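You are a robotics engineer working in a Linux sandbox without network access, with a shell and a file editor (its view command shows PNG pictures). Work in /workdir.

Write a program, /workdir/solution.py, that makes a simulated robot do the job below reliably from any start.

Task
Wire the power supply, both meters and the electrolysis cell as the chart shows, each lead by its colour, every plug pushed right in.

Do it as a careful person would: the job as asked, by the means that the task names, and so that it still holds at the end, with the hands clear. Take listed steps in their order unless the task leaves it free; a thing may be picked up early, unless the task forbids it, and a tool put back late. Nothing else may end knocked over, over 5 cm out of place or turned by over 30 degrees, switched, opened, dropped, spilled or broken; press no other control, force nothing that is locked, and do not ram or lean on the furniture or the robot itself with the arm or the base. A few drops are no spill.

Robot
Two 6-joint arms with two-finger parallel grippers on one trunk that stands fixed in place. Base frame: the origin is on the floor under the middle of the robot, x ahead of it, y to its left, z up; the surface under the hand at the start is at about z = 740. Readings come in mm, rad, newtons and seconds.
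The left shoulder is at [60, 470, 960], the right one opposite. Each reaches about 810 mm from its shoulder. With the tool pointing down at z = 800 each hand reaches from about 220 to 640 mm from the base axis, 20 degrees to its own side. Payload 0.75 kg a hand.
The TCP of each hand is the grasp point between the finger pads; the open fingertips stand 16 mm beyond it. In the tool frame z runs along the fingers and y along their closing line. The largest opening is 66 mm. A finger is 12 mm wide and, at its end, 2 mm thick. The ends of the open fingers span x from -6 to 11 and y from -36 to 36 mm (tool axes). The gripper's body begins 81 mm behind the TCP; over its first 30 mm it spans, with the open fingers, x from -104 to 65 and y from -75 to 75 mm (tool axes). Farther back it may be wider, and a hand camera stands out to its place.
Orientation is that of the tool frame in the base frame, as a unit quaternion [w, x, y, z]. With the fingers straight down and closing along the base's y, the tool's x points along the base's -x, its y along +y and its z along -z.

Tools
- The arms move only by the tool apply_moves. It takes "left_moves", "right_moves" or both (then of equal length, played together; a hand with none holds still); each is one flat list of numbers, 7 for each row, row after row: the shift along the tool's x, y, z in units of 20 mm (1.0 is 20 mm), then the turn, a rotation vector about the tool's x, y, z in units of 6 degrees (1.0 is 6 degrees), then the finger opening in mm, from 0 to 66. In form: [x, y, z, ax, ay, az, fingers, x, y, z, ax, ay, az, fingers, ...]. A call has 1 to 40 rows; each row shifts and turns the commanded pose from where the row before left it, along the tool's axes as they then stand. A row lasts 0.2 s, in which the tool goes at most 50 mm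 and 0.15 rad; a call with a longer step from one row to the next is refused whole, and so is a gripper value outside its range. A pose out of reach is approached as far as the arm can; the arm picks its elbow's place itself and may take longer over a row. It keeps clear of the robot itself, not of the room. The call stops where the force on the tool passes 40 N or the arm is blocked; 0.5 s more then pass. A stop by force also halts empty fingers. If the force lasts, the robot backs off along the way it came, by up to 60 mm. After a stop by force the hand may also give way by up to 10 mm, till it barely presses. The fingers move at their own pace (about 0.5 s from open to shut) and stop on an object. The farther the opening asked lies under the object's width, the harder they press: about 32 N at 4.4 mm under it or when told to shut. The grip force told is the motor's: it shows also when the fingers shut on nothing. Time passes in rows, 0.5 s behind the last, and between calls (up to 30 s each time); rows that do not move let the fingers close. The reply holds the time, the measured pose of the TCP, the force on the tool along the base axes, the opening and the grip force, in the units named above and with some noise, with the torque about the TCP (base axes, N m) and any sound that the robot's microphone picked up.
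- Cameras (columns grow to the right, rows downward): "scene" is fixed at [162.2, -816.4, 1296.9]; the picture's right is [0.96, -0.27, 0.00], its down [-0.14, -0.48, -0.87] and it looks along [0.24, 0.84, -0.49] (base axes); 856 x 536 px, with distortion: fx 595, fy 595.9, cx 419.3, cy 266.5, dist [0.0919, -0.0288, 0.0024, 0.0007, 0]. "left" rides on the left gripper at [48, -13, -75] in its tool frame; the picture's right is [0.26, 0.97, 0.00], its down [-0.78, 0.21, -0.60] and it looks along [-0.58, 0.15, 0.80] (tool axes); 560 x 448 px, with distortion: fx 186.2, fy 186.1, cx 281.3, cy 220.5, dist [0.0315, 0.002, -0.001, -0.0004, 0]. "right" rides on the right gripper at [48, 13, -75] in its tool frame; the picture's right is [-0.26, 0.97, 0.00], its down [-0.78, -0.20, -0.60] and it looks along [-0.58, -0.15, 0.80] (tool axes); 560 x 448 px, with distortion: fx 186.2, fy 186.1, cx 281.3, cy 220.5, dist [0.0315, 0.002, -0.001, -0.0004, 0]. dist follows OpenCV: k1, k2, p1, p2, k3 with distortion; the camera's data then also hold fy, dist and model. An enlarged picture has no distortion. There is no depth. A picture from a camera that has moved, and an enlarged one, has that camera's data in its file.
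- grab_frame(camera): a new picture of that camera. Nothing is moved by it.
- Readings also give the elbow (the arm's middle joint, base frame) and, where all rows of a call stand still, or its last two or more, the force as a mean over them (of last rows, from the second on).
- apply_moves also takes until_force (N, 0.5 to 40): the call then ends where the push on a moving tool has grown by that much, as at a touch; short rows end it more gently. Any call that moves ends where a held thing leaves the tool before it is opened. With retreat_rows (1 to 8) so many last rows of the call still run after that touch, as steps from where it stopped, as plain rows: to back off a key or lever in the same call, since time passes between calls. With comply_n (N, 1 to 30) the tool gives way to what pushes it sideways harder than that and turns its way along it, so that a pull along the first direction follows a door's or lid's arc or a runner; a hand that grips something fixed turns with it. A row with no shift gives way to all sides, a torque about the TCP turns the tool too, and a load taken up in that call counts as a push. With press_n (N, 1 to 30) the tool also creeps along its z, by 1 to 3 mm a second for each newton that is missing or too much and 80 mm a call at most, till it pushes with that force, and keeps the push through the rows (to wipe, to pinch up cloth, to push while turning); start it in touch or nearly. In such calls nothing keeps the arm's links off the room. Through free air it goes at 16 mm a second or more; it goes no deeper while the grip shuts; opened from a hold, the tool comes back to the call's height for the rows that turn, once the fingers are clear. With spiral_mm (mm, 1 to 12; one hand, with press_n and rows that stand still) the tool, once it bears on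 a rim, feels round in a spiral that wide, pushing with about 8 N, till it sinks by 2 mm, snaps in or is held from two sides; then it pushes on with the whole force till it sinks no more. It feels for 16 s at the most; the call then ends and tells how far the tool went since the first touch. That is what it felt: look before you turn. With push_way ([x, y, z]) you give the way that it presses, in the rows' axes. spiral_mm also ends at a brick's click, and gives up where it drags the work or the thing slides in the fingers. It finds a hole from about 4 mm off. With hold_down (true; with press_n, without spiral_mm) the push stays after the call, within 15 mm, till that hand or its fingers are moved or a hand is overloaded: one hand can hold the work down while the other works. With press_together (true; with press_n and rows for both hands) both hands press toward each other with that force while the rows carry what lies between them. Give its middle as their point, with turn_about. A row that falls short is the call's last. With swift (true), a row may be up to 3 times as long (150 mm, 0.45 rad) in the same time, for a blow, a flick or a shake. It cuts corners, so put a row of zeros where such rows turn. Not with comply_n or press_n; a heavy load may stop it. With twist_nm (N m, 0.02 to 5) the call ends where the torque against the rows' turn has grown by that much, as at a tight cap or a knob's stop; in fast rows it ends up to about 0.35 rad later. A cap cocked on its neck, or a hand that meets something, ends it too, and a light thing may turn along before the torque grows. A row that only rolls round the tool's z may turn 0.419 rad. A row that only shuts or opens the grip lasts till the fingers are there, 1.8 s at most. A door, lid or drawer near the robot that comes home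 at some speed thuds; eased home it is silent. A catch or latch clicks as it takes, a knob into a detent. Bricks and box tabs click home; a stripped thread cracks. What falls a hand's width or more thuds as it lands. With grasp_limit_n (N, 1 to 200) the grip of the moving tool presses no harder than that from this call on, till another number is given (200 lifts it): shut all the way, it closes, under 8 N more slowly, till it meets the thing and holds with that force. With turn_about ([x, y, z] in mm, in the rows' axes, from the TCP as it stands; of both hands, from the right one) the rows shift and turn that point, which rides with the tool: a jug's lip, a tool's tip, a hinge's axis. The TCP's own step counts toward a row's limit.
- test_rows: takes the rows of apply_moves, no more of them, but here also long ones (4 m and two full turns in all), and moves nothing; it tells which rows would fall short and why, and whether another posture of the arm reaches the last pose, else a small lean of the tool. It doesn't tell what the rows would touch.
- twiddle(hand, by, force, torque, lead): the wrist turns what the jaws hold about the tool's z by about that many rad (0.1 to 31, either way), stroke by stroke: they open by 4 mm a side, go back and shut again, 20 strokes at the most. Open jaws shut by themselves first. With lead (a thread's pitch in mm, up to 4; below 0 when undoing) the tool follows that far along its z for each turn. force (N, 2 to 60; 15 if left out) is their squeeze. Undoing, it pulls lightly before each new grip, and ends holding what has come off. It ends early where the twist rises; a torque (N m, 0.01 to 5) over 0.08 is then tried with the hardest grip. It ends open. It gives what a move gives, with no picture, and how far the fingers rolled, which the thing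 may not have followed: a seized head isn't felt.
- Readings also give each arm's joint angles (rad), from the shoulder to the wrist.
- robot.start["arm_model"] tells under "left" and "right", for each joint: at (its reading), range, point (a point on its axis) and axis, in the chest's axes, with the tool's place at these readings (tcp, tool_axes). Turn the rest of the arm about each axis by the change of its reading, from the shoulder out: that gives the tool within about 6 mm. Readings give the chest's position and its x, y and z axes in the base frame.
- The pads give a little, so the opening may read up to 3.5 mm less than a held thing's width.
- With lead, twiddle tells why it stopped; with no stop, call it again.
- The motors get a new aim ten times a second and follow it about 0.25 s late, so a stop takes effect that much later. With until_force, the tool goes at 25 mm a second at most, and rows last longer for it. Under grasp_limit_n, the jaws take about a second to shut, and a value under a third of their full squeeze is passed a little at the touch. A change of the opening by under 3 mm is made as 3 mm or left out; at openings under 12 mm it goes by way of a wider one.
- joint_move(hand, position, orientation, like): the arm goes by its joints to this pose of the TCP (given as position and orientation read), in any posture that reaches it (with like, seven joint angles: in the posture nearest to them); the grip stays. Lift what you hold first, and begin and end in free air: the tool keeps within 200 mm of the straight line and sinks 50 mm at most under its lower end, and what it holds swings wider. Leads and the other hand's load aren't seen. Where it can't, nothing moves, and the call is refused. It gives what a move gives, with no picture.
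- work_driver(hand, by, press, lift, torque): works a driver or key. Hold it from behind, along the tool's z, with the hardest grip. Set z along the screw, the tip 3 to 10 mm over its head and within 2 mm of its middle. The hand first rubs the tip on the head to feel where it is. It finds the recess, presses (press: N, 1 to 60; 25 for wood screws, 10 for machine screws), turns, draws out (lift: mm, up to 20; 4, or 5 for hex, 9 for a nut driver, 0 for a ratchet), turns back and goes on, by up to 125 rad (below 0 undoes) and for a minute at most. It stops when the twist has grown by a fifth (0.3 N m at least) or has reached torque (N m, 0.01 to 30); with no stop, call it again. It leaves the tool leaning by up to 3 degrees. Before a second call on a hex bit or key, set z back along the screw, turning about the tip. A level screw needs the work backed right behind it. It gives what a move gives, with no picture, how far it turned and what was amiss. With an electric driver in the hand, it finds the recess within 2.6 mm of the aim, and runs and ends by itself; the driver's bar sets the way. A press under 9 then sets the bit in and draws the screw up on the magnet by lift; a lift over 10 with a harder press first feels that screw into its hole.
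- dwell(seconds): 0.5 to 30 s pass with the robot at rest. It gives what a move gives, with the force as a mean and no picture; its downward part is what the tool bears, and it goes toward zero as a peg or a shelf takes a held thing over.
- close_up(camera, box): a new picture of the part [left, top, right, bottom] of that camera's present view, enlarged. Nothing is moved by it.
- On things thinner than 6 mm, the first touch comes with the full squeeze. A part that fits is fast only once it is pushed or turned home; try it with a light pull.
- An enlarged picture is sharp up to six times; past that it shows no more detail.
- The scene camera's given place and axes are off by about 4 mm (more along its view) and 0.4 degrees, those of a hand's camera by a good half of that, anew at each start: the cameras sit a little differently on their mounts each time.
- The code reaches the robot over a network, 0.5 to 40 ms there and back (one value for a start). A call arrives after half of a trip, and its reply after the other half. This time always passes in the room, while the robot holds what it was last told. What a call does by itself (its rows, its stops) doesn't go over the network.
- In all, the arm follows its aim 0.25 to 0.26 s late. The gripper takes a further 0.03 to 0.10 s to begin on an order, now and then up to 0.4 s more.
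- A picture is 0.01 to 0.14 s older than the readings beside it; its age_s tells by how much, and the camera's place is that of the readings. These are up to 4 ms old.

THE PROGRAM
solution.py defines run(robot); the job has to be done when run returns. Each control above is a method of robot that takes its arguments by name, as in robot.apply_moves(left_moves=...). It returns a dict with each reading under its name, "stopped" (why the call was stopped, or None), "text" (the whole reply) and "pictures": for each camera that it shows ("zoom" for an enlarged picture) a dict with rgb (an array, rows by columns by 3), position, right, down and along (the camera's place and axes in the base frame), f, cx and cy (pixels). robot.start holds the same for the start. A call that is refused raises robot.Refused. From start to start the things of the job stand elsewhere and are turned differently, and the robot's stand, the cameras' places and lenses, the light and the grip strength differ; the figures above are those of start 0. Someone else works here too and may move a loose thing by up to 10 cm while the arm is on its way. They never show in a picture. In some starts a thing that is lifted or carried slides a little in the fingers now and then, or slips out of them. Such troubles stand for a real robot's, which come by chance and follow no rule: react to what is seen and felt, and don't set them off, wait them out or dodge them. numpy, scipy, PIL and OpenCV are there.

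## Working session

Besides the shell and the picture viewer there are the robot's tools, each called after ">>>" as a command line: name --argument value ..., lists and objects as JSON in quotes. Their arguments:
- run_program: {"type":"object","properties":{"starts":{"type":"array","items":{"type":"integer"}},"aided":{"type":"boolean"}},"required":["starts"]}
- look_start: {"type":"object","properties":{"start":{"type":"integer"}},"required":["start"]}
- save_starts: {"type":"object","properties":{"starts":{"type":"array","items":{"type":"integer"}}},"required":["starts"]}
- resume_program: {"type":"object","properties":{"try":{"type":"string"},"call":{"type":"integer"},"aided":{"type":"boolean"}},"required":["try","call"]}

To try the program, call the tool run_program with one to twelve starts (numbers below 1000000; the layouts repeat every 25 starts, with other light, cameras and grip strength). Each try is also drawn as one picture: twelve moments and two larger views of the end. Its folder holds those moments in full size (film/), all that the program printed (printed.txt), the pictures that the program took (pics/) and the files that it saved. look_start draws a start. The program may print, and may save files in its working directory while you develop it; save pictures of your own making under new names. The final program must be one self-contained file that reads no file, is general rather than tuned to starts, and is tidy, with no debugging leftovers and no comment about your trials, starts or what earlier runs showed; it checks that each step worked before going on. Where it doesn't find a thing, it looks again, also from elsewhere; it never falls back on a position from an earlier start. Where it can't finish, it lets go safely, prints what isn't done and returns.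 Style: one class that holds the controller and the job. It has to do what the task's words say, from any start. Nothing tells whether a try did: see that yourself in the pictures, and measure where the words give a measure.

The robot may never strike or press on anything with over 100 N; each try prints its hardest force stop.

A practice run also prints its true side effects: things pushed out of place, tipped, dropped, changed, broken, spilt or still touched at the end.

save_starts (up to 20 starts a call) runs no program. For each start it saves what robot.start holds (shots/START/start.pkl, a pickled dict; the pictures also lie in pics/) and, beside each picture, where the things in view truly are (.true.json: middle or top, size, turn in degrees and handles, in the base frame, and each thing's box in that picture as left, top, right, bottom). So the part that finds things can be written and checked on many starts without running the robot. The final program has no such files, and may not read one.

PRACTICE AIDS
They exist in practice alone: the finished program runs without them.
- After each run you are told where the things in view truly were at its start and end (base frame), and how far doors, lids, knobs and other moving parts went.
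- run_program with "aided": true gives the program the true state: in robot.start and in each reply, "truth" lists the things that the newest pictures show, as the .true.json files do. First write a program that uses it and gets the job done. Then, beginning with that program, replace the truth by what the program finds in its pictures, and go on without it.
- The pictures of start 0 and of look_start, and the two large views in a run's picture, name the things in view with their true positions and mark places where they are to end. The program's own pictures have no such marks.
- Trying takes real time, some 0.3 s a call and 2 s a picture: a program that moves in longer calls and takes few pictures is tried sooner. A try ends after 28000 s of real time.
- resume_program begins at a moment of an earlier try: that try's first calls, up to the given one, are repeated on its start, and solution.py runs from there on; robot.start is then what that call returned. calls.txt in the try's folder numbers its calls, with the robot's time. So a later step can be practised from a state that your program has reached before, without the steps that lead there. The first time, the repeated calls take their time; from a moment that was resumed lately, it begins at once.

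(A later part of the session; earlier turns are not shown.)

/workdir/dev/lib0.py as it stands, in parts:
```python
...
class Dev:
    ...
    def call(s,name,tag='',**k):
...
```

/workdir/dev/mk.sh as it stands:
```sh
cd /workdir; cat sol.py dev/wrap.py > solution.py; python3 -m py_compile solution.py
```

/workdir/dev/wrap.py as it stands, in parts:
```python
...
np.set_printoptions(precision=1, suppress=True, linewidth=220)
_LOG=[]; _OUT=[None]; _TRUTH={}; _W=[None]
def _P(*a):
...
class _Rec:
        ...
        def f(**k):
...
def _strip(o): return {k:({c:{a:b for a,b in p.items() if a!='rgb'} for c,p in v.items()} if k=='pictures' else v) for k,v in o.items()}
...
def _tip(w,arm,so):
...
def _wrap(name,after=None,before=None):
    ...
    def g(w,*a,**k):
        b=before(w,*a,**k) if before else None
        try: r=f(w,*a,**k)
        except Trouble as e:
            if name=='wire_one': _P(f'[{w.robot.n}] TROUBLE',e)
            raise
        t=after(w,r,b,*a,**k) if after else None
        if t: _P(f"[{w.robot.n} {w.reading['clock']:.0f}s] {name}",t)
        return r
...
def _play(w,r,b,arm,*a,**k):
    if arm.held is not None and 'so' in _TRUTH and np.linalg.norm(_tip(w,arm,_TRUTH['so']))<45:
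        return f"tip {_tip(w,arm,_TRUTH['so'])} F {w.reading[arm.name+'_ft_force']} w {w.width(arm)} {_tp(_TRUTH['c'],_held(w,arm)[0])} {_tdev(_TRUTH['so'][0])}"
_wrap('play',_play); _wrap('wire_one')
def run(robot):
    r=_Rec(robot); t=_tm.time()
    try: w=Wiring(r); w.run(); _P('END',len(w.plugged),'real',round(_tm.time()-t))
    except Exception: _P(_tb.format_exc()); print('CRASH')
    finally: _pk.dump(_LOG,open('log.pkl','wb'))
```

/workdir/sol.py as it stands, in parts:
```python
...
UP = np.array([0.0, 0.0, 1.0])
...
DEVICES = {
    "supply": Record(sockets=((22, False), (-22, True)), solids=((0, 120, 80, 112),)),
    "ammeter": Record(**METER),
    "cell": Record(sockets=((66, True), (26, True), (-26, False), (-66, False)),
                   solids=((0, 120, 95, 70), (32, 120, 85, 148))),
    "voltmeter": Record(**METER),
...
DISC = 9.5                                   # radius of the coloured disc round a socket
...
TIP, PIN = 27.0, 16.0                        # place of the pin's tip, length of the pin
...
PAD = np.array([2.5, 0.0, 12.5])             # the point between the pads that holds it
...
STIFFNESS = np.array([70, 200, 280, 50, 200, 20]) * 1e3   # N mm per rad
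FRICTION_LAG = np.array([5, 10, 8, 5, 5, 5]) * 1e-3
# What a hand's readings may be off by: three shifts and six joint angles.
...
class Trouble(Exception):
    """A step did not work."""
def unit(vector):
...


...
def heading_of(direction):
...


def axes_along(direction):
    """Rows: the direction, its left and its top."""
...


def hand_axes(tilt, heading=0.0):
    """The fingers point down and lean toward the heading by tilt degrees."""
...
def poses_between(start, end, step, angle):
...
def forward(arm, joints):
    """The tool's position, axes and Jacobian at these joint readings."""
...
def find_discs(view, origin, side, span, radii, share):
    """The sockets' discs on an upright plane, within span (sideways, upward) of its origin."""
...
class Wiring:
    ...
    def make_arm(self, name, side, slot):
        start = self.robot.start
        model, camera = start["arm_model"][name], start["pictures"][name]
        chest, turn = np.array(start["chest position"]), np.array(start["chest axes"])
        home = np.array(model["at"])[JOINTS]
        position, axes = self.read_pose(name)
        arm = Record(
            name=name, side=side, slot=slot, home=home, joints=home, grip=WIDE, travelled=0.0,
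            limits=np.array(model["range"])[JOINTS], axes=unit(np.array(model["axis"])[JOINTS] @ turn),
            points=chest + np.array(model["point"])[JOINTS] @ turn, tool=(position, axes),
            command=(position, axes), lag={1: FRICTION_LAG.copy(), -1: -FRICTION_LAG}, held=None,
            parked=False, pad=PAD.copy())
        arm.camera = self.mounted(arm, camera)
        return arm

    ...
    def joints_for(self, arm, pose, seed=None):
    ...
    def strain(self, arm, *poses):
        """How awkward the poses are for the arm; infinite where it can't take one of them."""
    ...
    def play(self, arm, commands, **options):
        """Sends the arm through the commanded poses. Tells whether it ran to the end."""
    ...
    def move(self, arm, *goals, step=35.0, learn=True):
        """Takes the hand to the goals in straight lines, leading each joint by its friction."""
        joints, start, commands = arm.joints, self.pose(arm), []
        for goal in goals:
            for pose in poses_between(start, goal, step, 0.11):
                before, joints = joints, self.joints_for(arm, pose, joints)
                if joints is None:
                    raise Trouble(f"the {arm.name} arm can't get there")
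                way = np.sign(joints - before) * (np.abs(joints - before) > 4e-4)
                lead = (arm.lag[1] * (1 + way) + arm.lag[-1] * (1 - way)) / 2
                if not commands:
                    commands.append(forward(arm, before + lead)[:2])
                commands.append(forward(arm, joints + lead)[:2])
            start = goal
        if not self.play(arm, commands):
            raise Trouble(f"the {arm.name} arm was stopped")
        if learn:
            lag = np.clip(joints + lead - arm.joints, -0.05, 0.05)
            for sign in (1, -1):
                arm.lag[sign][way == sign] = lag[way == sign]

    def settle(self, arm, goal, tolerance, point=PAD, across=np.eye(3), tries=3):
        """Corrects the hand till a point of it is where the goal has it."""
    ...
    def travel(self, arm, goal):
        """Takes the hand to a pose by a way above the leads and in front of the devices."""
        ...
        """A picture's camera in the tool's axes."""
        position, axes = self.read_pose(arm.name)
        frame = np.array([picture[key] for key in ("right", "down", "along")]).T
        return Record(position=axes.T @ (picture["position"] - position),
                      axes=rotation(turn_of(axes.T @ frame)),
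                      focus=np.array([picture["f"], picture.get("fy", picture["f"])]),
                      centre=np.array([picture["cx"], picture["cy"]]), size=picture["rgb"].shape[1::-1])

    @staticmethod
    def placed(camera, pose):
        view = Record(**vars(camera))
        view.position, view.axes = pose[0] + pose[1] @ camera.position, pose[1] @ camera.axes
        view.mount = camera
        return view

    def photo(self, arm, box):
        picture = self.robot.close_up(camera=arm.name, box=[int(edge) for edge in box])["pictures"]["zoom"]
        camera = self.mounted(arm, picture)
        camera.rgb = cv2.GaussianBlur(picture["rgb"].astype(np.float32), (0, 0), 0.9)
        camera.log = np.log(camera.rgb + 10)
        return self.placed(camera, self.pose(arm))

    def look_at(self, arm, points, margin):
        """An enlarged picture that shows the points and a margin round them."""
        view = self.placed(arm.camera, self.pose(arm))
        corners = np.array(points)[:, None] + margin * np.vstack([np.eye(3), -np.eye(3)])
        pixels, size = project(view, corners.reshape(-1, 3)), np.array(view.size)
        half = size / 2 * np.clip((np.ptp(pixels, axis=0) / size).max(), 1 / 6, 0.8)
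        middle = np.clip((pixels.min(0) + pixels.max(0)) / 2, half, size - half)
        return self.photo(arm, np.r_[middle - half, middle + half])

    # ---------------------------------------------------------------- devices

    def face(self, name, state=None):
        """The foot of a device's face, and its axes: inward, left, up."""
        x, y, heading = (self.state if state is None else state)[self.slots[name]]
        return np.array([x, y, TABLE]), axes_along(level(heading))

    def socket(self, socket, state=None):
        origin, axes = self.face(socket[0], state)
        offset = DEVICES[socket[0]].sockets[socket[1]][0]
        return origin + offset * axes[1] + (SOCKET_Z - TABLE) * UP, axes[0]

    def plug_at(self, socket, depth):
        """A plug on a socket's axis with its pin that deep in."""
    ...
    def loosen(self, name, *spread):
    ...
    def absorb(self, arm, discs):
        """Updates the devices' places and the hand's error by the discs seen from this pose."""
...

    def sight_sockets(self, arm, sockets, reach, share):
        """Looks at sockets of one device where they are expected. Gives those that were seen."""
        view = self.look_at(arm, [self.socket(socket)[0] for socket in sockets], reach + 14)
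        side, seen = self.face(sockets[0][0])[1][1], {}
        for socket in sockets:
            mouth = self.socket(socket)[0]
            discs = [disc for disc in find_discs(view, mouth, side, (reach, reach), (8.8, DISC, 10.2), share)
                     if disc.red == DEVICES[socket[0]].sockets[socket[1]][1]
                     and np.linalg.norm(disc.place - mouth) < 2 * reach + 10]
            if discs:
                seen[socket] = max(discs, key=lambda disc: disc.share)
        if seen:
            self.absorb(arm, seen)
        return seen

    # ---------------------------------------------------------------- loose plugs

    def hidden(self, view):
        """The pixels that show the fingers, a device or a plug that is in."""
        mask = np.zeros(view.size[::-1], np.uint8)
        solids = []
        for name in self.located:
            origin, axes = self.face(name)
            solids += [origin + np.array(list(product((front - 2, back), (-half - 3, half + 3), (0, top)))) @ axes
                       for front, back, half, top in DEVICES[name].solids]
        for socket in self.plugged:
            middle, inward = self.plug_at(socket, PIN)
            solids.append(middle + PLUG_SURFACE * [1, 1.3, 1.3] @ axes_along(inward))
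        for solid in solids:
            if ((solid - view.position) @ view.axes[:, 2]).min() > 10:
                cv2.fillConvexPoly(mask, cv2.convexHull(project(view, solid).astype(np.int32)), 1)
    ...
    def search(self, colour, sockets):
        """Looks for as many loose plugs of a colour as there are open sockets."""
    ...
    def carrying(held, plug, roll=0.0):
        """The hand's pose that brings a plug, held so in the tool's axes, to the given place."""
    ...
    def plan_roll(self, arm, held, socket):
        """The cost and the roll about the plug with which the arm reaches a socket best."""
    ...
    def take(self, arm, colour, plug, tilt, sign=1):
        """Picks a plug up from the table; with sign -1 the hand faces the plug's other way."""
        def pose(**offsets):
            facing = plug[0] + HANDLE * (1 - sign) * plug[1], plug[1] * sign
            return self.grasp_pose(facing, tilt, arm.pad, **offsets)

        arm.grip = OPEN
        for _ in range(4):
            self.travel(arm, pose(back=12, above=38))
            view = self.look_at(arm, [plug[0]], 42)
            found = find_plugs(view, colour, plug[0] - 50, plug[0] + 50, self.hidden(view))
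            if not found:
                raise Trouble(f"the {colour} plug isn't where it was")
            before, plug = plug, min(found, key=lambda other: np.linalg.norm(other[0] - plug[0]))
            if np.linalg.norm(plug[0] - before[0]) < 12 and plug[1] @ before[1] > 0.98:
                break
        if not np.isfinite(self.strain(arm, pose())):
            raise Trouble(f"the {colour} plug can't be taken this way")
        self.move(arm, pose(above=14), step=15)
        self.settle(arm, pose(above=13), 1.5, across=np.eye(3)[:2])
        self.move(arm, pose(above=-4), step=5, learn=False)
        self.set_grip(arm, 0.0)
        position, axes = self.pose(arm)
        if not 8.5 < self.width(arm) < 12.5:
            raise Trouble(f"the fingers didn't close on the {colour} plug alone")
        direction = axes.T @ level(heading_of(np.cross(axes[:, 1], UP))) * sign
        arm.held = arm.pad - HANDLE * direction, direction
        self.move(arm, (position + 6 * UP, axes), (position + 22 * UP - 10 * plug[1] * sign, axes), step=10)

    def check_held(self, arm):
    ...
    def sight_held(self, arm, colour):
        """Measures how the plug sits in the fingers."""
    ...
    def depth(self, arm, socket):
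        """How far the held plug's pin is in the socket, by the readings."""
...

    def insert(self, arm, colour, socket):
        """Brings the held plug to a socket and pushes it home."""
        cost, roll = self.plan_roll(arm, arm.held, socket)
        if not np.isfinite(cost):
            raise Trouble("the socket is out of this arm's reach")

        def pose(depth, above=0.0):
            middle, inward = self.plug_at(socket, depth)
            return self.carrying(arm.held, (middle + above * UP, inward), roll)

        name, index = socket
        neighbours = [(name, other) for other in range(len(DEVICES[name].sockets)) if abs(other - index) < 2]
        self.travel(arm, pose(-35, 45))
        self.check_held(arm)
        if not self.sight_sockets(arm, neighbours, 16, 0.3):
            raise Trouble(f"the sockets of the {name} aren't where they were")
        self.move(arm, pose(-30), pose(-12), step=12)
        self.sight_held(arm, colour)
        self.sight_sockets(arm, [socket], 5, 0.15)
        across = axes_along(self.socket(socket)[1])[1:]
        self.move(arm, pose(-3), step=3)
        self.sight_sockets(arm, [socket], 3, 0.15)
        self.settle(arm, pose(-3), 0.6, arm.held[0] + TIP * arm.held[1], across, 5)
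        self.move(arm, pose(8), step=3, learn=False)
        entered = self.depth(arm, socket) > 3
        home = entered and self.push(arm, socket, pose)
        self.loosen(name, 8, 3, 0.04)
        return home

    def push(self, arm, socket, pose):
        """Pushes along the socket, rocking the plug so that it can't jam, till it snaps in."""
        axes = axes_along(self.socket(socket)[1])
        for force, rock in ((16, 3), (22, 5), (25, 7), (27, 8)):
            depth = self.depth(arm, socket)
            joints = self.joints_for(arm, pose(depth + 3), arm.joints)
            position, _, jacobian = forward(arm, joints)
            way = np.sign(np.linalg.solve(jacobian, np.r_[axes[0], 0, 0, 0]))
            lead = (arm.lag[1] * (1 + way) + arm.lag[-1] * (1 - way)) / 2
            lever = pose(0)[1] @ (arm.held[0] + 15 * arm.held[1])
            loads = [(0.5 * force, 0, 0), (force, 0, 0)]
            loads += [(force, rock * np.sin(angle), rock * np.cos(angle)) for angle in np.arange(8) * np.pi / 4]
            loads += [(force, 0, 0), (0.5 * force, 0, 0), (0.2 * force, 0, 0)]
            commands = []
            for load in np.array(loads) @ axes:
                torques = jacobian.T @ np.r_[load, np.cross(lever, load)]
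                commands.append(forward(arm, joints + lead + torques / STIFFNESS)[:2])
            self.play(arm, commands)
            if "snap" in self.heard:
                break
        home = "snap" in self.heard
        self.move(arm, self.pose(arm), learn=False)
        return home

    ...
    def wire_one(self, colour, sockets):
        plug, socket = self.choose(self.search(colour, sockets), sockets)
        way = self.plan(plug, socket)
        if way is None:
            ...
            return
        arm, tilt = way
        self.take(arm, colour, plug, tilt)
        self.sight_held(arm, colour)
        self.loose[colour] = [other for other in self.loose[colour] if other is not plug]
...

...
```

```bash
cd /workdir
python3 - <<'E'
import re
s=open('sol.py').read()
def rep(a,b,n=1):
    global s
    assert s.count(a)>=1,a
    s=s.replace(a,b)
def method(name,new):
    global s
    m=re.search(r'    (@staticmethod\n    )?def '+name+r'\(.*?(?=\n    def |\n    @static|\n    # ----|\n\ndef )',s,re.S); assert m,name
    s=s[:m.start()]+new.strip('\n')+'\n'+s[m.end():]
rep("FRICTION_LAG = np.array([5, 10, 8, 5, 5, 5]) * 1e-3","SLACK = np.array([3, 12, 5, 3, 4, 2]) * 1e-3              # how far friction makes a joint trail\nSAG = np.array([0, 6, 0, 0, 0, 0]) * 1e-3")
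rep("command=(position, axes), lag={1: FRICTION_LAG.copy(), -1: -FRICTION_LAG}, held=None,\n            parked=False, pad=PAD.copy())",
    "command=(position, axes), slack=SLACK.copy(), bias=np.zeros(3), way=np.zeros(6),\n            held=None, parked=False, pad=PAD.copy())")
method('move','''
    @staticmethod
    def aim(arm, joints, way):
        """The command that holds joints there which have been turning that way."""
        position, axes, _ = forward(arm, joints + way * arm.slack - SAG)
        return position + arm.bias, axes

    def move(self, arm, *goals, step=35.0, free=True):
        """Takes the hand to the goals in straight lines, leading each joint by its friction."""
        joints, start, commands = arm.joints, self.pose(arm), []
        for goal in goals:
            for pose in poses_between(start, goal, step, 0.11):
                before, joints = joints, self.joints_for(arm, pose, joints)
                if joints is None:
                    raise Trouble(f"the {arm.name} arm can't get there")
                arm.way = np.sign(joints - before) * (np.abs(joints - before) > 5e-4)
                if not commands:
                    commands.append(self.aim(arm, before, arm.way))
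                commands.append(self.aim(arm, joints, arm.way))
            start = goal
        if not self.play(arm, commands):
            raise Trouble(f"the {arm.name} arm was stopped")
        if free:
            arm.bias += 0.4 * np.clip(start[0] - self.pose(arm)[0], -8, 8)
            arm.slack[:3] += 0.12 * np.clip(arm.way * (joints - arm.joints), -0.01, 0.01)[:3]
            arm.slack = np.clip(arm.slack, 0.4 * SLACK, 2.5 * SLACK)
''')
method('settle','''
    def nudge(self, arm, shift):
        """Shifts the command a little, and across the slack of any joint that has to turn back."""
        jacobian = forward(arm, arm.joints)[2]
        turns = np.linalg.lstsq(jacobian, np.r_[shift, 0, 0, 0], rcond=None)[0]
        way = np.where(np.abs(turns) > 1e-3, np.sign(turns), arm.way)
        across = jacobian[:3, :3] @ (0.7 * (way - arm.way) * arm.slack)[:3]
        arm.way = way
        if not self.play(arm, [(arm.command[0] + shift + across, arm.command[1])]):
            raise Trouble(f"the {arm.name} arm was stopped")

    def slide(self, arm, point, target, direction, step, give):
        """Leads a point of the hand in small steps along a line to the target.

        Gives 0 when it is there, or by how much it has been held up once that exceeds give.
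        """
        def way_left():
            position, axes = self.pose(arm)
            return target - position - axes @ point

        behind = 0.0
        while behind < give:
            left = way_left() @ direction
            if left < 1:
                return 0.0
            aside = 0.7 * (way_left() - left * direction)
            ahead = min(step, left + 0.5)
            self.nudge(arm, ahead * direction + aside / max(1, np.linalg.norm(aside) / (0.6 * ahead)))
            behind = max(0.0, behind + 0.85 * ahead - (left - way_left() @ direction))
        return behind
''')
method('sight_sockets','''
    def sight_sockets(self, arm, sockets, reach, share):
        """Looks at sockets of one device where they are expected. Gives those that were seen."""
        view = self.look_at(arm, [self.socket(socket)[0] for socket in sockets], reach + 14)
        side, seen = self.face(sockets[0][0])[1][1], {}
        for socket in sockets:
            mouth = self.socket(socket)[0]
            discs = [disc for disc in find_discs(view, mouth, side, (reach, reach), (8.8, DISC, 10.2), share)
                     if disc.red == DEVICES[socket[0]].sockets[socket[1]][1]
                     and np.linalg.norm(disc.place - disc.centre) < reach + 6]
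            if discs:
                seen[socket] = max(discs, key=lambda disc: disc.share)
        if seen:
            self.absorb(arm, seen)
        return seen

    def sight_device(self, arm, socket):
        """Looks from above at a socket and its neighbours, to learn just how their device stands."""
        name, index = socket
        sockets = [(name, other) for other in range(len(DEVICES[name].sockets)) if abs(other - index) < 2]
        middle, inward = self.socket(socket)[0], self.socket(socket)[1]
        middle = (middle + self.socket((name, index ^ 1))[0]) / 2
        poses = []
        for tilt, turn in product((30, 22), (0, -0.35, -0.7)):
            axes = hand_axes(tilt, heading_of(inward) + turn * arm.side)
            poses.append((middle - axes @ ([48, 0, -75] + 205 * unit(np.array([-0.3, 0, 1]))), axes))
        self.travel(arm, min(poses, key=lambda pose: min(self.strain(arm, pose), 9) // 0.5))
        if not self.sight_sockets(arm, sockets, 16, 0.35):
            raise Trouble(f"the sockets of the {name} aren't where they were")
''')
rep('''        self.move(arm, pose(above=14), step=15)
        self.settle(arm, pose(above=13), 1.5, across=np.eye(3)[:2])
        self.move(arm, pose(above=-4), step=5, learn=False)
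''','''        self.move(arm, pose(above=28), pose(above=17), step=8)
        position, axes = pose(above=-10)
        pressed = self.slide(arm, arm.pad, position + axes @ arm.pad, -UP, 3.0, 2.5)
        self.play(arm, [(arm.command[0] + pressed * UP, arm.command[1])])
''')
rep("learn=False","free=False")
method('insert','''
    def insert(self, arm, colour, socket):
        """Brings the held plug to a socket and pushes it home."""
        cost, roll = self.plan_roll(arm, arm.held, socket)
        if not np.isfinite(cost):
            raise Trouble("the socket is out of this arm's reach")

        def pose(depth, aside=0.0, above=0.0):
            middle, inward = self.plug_at(socket, depth)
            return self.carrying(arm.held, (middle + [0, aside, above] @ axes_along(inward), inward), roll)

        def advance(depth, step, give):
            mouth, inward = self.socket(socket)
            return self.slide(arm, arm.held[0] + TIP * arm.held[1], mouth + depth * inward, inward, step, give)

        self.travel(arm, pose(-36, -3 * arm.side, 25))
        self.move(arm, pose(-34, -3 * arm.side), pose(-26, -3 * arm.side), step=8)
        self.check_held(arm)
        if not self.sight_sockets(arm, [socket], 10, 0.2):
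            raise Trouble(f"the socket of the {socket[0]} isn't where it was")
        for _ in range(4):
            self.move(arm, pose(-26), pose(-15), step=4)
            self.sight_held(arm, colour)
            self.sight_sockets(arm, [socket], 5, 0.2)
            advance(-5, 2.5, 8)
            self.sight_sockets(arm, [socket], 3, 0.2)
            advance(7, 2.0, 7)
            if self.depth(arm, socket) > 3:
                break
        else:
            return False
        home = self.push(arm, socket, pose)
        self.loosen(socket[0], 8, 3, 0.04)
        return home
''')
rep('''            lead = (arm.lag[1] * (1 + way) + arm.lag[-1] * (1 - way)) / 2
            lever''','''            lever''')
rep("commands.append(forward(arm, joints + lead + torques / STIFFNESS)[:2])","commands.append(self.aim(arm, joints + torques / STIFFNESS, way))")
rep('''        name, index = socket
        neighbours = [(name, other) for other in range(len(DEVICES[name].sockets)) if abs(other - index) < 2]
        self.sight_sockets(arm, neighbours, 16, 0.3)
        home =''','''        self.sight_device(arm, socket)
        home =''')
rep('''        arm, tilt = way
''','''        arm, tilt = way
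        self.sight_device(arm, socket)
''')
rep('''step=5, free=False)
        raise''','''step=5, free=False)
            self.sight_device(arm, socket)
        raise''')
open('sol.py','w').write(s)
w=open('dev/wrap.py').read()
w=w.replace("np.linalg.norm(_tip(w,arm,_TRUTH['so']))<45","np.linalg.norm(_tip(w,arm,_TRUTH['so']))<30")
w=w.replace("_wrap('play',_play)","""_SNAP={}
def _snap(w,arm,box):
    import copy; fr=[(f.f_code.co_name,{k:v for k,v in f.f_locals.items() if k in('colour','socket','sockets','reach','share','plug','x','y','depth')}) for f,_ in _tb.walk_stack(_sys._getframe(2)) if f.f_code.co_name in('sight_sockets','sight_held','take','overview','check_plugged','survey_from')][:1]
    _SNAP[w.robot.n+1]=(arm.name,fr,_pk.dumps({k:v for k,v in w.__dict__.items() if k not in('robot','reading')}),_strip(w.reading))
_wrap('photo',None,_snap)
_wrap('play',_play)""").replace("_pk.dump(_LOG,open('log.pkl','wb'))","_pk.dump(_LOG,open('log.pkl','wb')); _pk.dump(_SNAP,open('snap.pkl','wb'))")
w=w.replace("""_P(f'[{w.robot.n}] TROUBLE',e)
""","""
                _P(f'[{w.robot.n}] TROUBLE',e); _TRUTH['n']=_TRUTH.get('n',0)+1
                if _TRUTH['n']>=_MAXT: raise RuntimeError('too many troubles')
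""").replace("_LOG=[];","_MAXT=3; _LOG=[];")
open('dev/wrap.py','w').write(w)
E
sh dev/mk.sh
```

```text
(no output)
```

>>> run_program --starts '[0]' --aided true

```text
start 0: the program ran to its end; ended at 286 s after 244 calls; force stops 1, the hardest at 40 N; side effects: none; picture: runs/015_start0/film.png
truly, at the start (base frame, mm): red lead middle [359.0, 265.0, 743.0]; red plug middle [449.0, 325.0, 746.0], turned -84.0 degrees; red plug middle [460.0, 226.0, 746.0], turned -84.0 degrees; yellow lead middle [334.0, 39.0, 743.0]; yellow plug middle [429.0, 93.0, 746.0], turned -88.0 degrees; yellow plug middle [432.0, -7.0, 746.0], turned -88.0 degrees; black lead middle [311.0, -18.0, 742.0]; black plug middle [460.0, 176.0, 746.0], turned -90.0 degrees; black plug middle [458.0, -214.0, 746.0], turned -90.0 degrees; green lead middle [351.0, -84.0, 743.0]; green plug middle [458.0, -44.0, 746.0], turned -99.0 degrees; green plug middle [442.0, -153.0, 746.0], turned -99.0 degrees; blue lead middle [380.0, -316.0, 743.0]; blue plug middle [487.0, -295.0, 746.0], turned -106.0 degrees; blue plug middle [459.0, -391.0, 746.0], turned -106.0 degrees; ammeter middle [592.0, 77.0, 801.0], turned -94.0 degrees
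truly, at the end (base frame, mm): red lead middle [359.0, 265.0, 743.0]; red plug middle [449.0, 325.0, 746.0], turned -84.0 degrees; red plug middle [460.0, 226.0, 746.0], turned -84.0 degrees; yellow lead middle [334.0, 39.0, 743.0]; yellow plug middle [429.0, 93.0, 746.0], turned -88.0 degrees; yellow plug middle [432.0, -7.0, 746.0], turned -88.0 degrees; black lead middle [311.0, -18.0, 742.0]; black plug middle [460.0, 176.0, 746.0], turned -90.0 degrees; black plug middle [458.0, -214.0, 746.0], turned -90.0 degrees; green lead middle [394.0, -99.0, 751.0]; green plug middle [524.0, -75.0, 775.0], turned -90.0 degrees; green plug middle [454.0, -170.0, 746.0], turned -96.0 degrees; blue lead middle [434.0, -246.0, 759.0]; blue plug middle [524.0, -167.0, 775.0], turned -90.0 degrees; blue plug middle [525.0, -324.0, 775.0], turned -90.0 degrees; electrolysis cell middle [595.0, -101.0, 814.0], turned -90.0 degrees
Trying again: the green plug isn't where it was.
Trying again: the green plug isn't where it was.
CRASH
```

```bash
cd /workdir; d=$(ls -d runs/* | tail -1); wc $d/log.txt; sed -n 7,62p $d/log.txt | cut -c1-200; grep -E "insert|TROUBLE|check_pl|STOPPED" $d/log.txt | cut -c1-150
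```

```text
  360  6186 31755 runs/015_start0/log.txt
[30 34s] search blue [ 465.9 -392.8  745.4] h-16.6 p-0.3 true [459.0, -391.0, 746.0] h-16 p0 | [ 493.2 -296.3  745.3] h-16.1 p-0.4 true [487.0, -295.0, 746.0] h-16 p0
[32 38s] sight_sockets [(0, 1.0), (1, 1.0)] moved [-0.5  0.5  0.3] hand [ 0.5 -0.9 -0.2] now [ 537.6 -297.8   -0.6] true [ 533. -299.] 0 t[ 4.7 -5.4 -1. ] w[ 0.3  1.  -1.8]
   STOPPED 44 stopped in row 1 (right hand): the force on the tool passed its limit at 40 N (the readings are from after the stop); the commanded pose is now the measured one
   TEXT 44 ['stops so far: 1, the hardest at 40 N', 'stopped in row 1 (right hand): the force on the tool passed its limit at 40 N (the readings are from after the stop); the commanded pose is now the
[44 49s] set_grip 0.0 pad [ 455.4 -393.3  745.2] F [-0.4, 0.5, 1.8]
   TEXT 45 ['stops so far: 1, the hardest at 40 N']
[45 50s] take right blue tilt 15 width 10.6 grip 32.0
[46 50s] sight_held [ 454.7 -393.7  768.5] h-15.9 p0.5 true [450.0, -393.0, 770.0] h-16 p1 change [ 0.4 -0.3 -0.4] [-0.1 -0.4 -0.5]
   TEXT 47 ['stops so far: 1, the hardest at 40 N']
   TEXT 48 ['stops so far: 1, the hardest at 40 N']
[48 54s] play tip [-25.7   1.3  -0. ] F [-4.7, -2.6, 1.2] w 10.6 true [481.0, -319.0, 777.0] h0 p1 true [ 533. -299.] 0
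[49 54s] sight_sockets [(1, 0.85)] moved [-0.4 -0.5 -0. ] hand [0.4 1.  0.9] now [ 537.2 -298.3   -0.6] true [ 533. -299.] 0 t[ 5.1 -4.4 -0.1] w[ 0.7  1.1 -1.5]
   TEXT 50 ['stops so far: 1, the hardest at 40 N']
[50 56s] play tip [-15.2  -0.4   0.1] F [-5.3, -1.1, 1.2] w 10.6 true [490.0, -323.0, 776.0] h-1 p1 true [ 533. -299.] 0
[51 56s] sight_held [ 494.8 -322.3  775.5] h-0.5 p0.2 true [490.0, -323.0, 776.0] h-1 p1 change [-0.1  0.   0.1] [ 0.  -0.3  0. ]
[52 56s] sight_sockets [(1, 0.62)] moved [-0.1 -0.2 -0. ] hand [0.  0.2 0. ] now [ 537.1 -298.5   -0.7] true [ 533. -299.] 0 t[ 5.1 -4.1 -0. ] w[ 0.7  1.1 -1.6]
   TEXT 53 ['stops so far: 1, the hardest at 40 N']
[53 56s] play tip [-12.4  -0.1  -0.7] F [-3.8, -0.1, 0.3] w 10.6 true [493.0, -322.0, 776.0] h-1 p1 true [ 533. -299.] 0
   TEXT 54 ['stops so far: 1, the hardest at 40 N']
[54 57s] play tip [-10.9  -0.1  -0.5] F [-5.1, -1.6, 0.6] w 10.6 true [494.0, -323.0, 776.0] h-1 p1 true [ 533. -299.] 0
   TEXT 55 ['stops so far: 1, the hardest at 40 N']
[55 58s] play tip [-6.8  0.1  0.5] F [-4.7, -2.4, 2.0] w 10.6 true [498.0, -322.0, 777.0] h-1 p1 true [ 533. -299.] 0
   TEXT 56 ['stops so far: 1, the hardest at 40 N']
[56 59s] play tip [-5.   0.8 -0.4] F [-4.5, -0.8, 0.8] w 10.6 true [500.0, -322.0, 776.0] h-1 p1 true [ 533. -299.] 0
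[57 59s] sight_sockets [(1, 0.67)] moved [0.2 0.  0. ] hand [-0.3  0.1 -0. ] now [ 537.3 -298.5   -0.6] true [ 533. -299.] 0 t[ 4.8 -4.1 -0. ] w[ 0.8  1.  -1.5]
   TEXT 58 ['stops so far: 1, the hardest at 40 N']
[58 59s] play tip [-2.9  0.2 -0.4] F [-5.5, -1.3, 2.1] w 10.6 true [503.0, -322.0, 776.0] h-1 p1 true [ 533. -299.] 0
   TEXT 59 ['stops so far: 1, the hardest at 40 N']
[59 60s] play tip [-1.4  0.1  0.8] F [-4.8, -1.9, 2.0] w 10.6 true [504.0, -322.0, 777.0] h-1 p1 true [ 533. -299.] 0
   TEXT 60 ['stops so far: 1, the hardest at 40 N']
[60 61s] play tip [ 0.3  0.  -0.1] F [-4.6, -1.9, 0.4] w 10.6 true [506.0, -323.0, 776.0] h-1 p1 true [ 533. -299.] 0
   TEXT 61 ['stops so far: 1, the hardest at 40 N']
[61 62s] play tip [ 1.8 -0.3 -0.7] F [-4.7, -3.4, 0.4] w 10.6 true [508.0, -323.0, 776.0] h0 p1 true [ 533. -299.] 0
   TEXT 62 ['stops so far: 1, the hardest at 40 N']
[62 62s] play tip [ 3.5 -0.3 -1.6] F [-6.3, -1.7, 0.9] w 10.6 true [509.0, -323.0, 775.0] h0 p0 true [ 533. -299.] 0
   TEXT 63 ['stops so far: 1, the hardest at 40 N']
[63 63s] play tip [ 4.3 -0.3 -1.6] F [-7.0, -2.1, -0.1] w 10.6 true [510.0, -323.0, 775.0] h0 p0 true [ 533. -299.] 0
   TEXT 64 ['stops so far: 1, the hardest at 40 N']
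[64 64s] play tip [ 4.9 -0.3 -1.7] F [-7.9, -2.9, 0.2] w 10.6 true [510.0, -323.0, 775.0] h-1 p0 true [ 533. -299.] 0
   TEXT 65 ['stops so far: 1, the hardest at 40 N']
[65 64s] play tip [ 4.9 -0.3 -1.8] F [-9.0, -3.4, -1.4] w 10.6 true [510.0, -323.0, 775.0] h-1 p0 true [ 533. -299.] 0
   TEXT 66 ['stops so far: 1, the hardest at 40 N']
[66 65s] play tip [ 6.8 -2.2 -0.8] F [-10.7, -4.3, -0.2] w 10.6 true [512.0, -324.0, 776.0] h-1 p-1 true [ 534. -301.] 1
   TEXT 67 ['stops so far: 1, the hardest at 40 N']
[67 68s] play tip [13.6 -1.   0.5] F [0.4, 0.7, -1.8] w 10.6 true [519.0, -324.0, 776.0] h-1 p0 true [ 536. -300.] 0
   TEXT 68 ['heard: snap', 'stops so far: 1, the hardest at 40 N']
[68 71s] play tip [19.3 -1.   0.1] F [-4.7, -0.1, 0.7] w 10.6 true [525.0, -324.0, 776.0] h0 p-2 true [ 536. -300.] 0
   TEXT 69 ['stops so far: 1, the hardest at 40 N']
[69 72s] play tip [19.3 -0.8  0. ] F [-5.2, -2.0, 0.5] w 10.6 true [525.0, -324.0, 776.0] h0 p-2 true [ 536. -300.] 0
[69 72s] insert blue ('voltmeter', 1) -> True roll 0
   TEXT 70 ['stops so far: 1, the hardest at 40 N']
[70 74s] play tip [19.2 -1.5 -0.1] F [-3.7, -1.6, -0.1] w 23.6 true [525.0, -324.0, 775.0] h0 p0 true [ 536. -300.] 0
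   TEXT 71 ['stops so far: 1, the hardest at 40 N']
   TEXT 72 ['stops so far: 1, the hardest at 40 N']
[73 77s] sight_sockets [(0, 1.0), (1, 0.76)] moved [2.  0.4 0.6] hand [ 0.  -0.1 -0.6] now [ 539.3 -298.1   -0. ] true [ 536. -300.] 0 t[ 4.8 -4.1 -0.7] w[ 0.2  1.3 -2. ]
[74 77s] check_plugged [16.1  1. ] true [525.0, -324.0, 775.0] h0 p0
   STOPPED 44 stopped in row 1 (right hand): the force on the tool passed its limit at 40 N (the readings are from after the stop); the commanded pose
[69 72s] insert blue ('voltmeter', 1) -> True roll 0
[74 77s] check_plugged [16.1  1. ] true [525.0, -324.0, 775.0] h0 p0
   STOPPED 114 stopped in row 11 (right hand): the arm was blocked; the commanded pose is now the measured one
[115 122s] insert blue ('cell', 3) -> True roll 0
[120 127s] check_plugged [16.3  0.9] true [524.0, -171.0, 775.0] h3 p0
   STOPPED 161 stopped in row 10 (right hand): the arm was blocked; the commanded pose is now the measured one
   STOPPED 162 stopped in row 6 (right hand): the arm was blocked; the commanded pose is now the measured one
   STOPPED 163 stopped in row 6 (right hand): the arm was blocked; the commanded pose is now the measured one
[164 172s] insert green ('cell', 1) -> False roll 0
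   STOPPED 190 stopped in row 10 (right hand): the arm was blocked; the commanded pose is now the measured one
   STOPPED 191 stopped in row 6 (right hand): the arm was blocked; the commanded pose is now the measured one
   STOPPED 192 stopped in row 6 (right hand): the arm was blocked; the commanded pose is now the measured one
[193 200s] insert green ('cell', 1) -> False roll 0
   STOPPED 219 stopped in row 10 (right hand): the arm was blocked; the commanded pose is now the measured one
   STOPPED 220 stopped in row 6 (right hand): the arm was blocked; the commanded pose is now the measured one
[221 227s] insert green ('cell', 1) -> True roll 0
[226 232s] check_plugged [15.9  0.9] true [524.0, -75.0, 775.0] h0 p0
[232] TROUBLE the green plug isn't where it was
[238] TROUBLE the green plug isn't where it was
[244] TROUBLE the green plug isn't where it was
```

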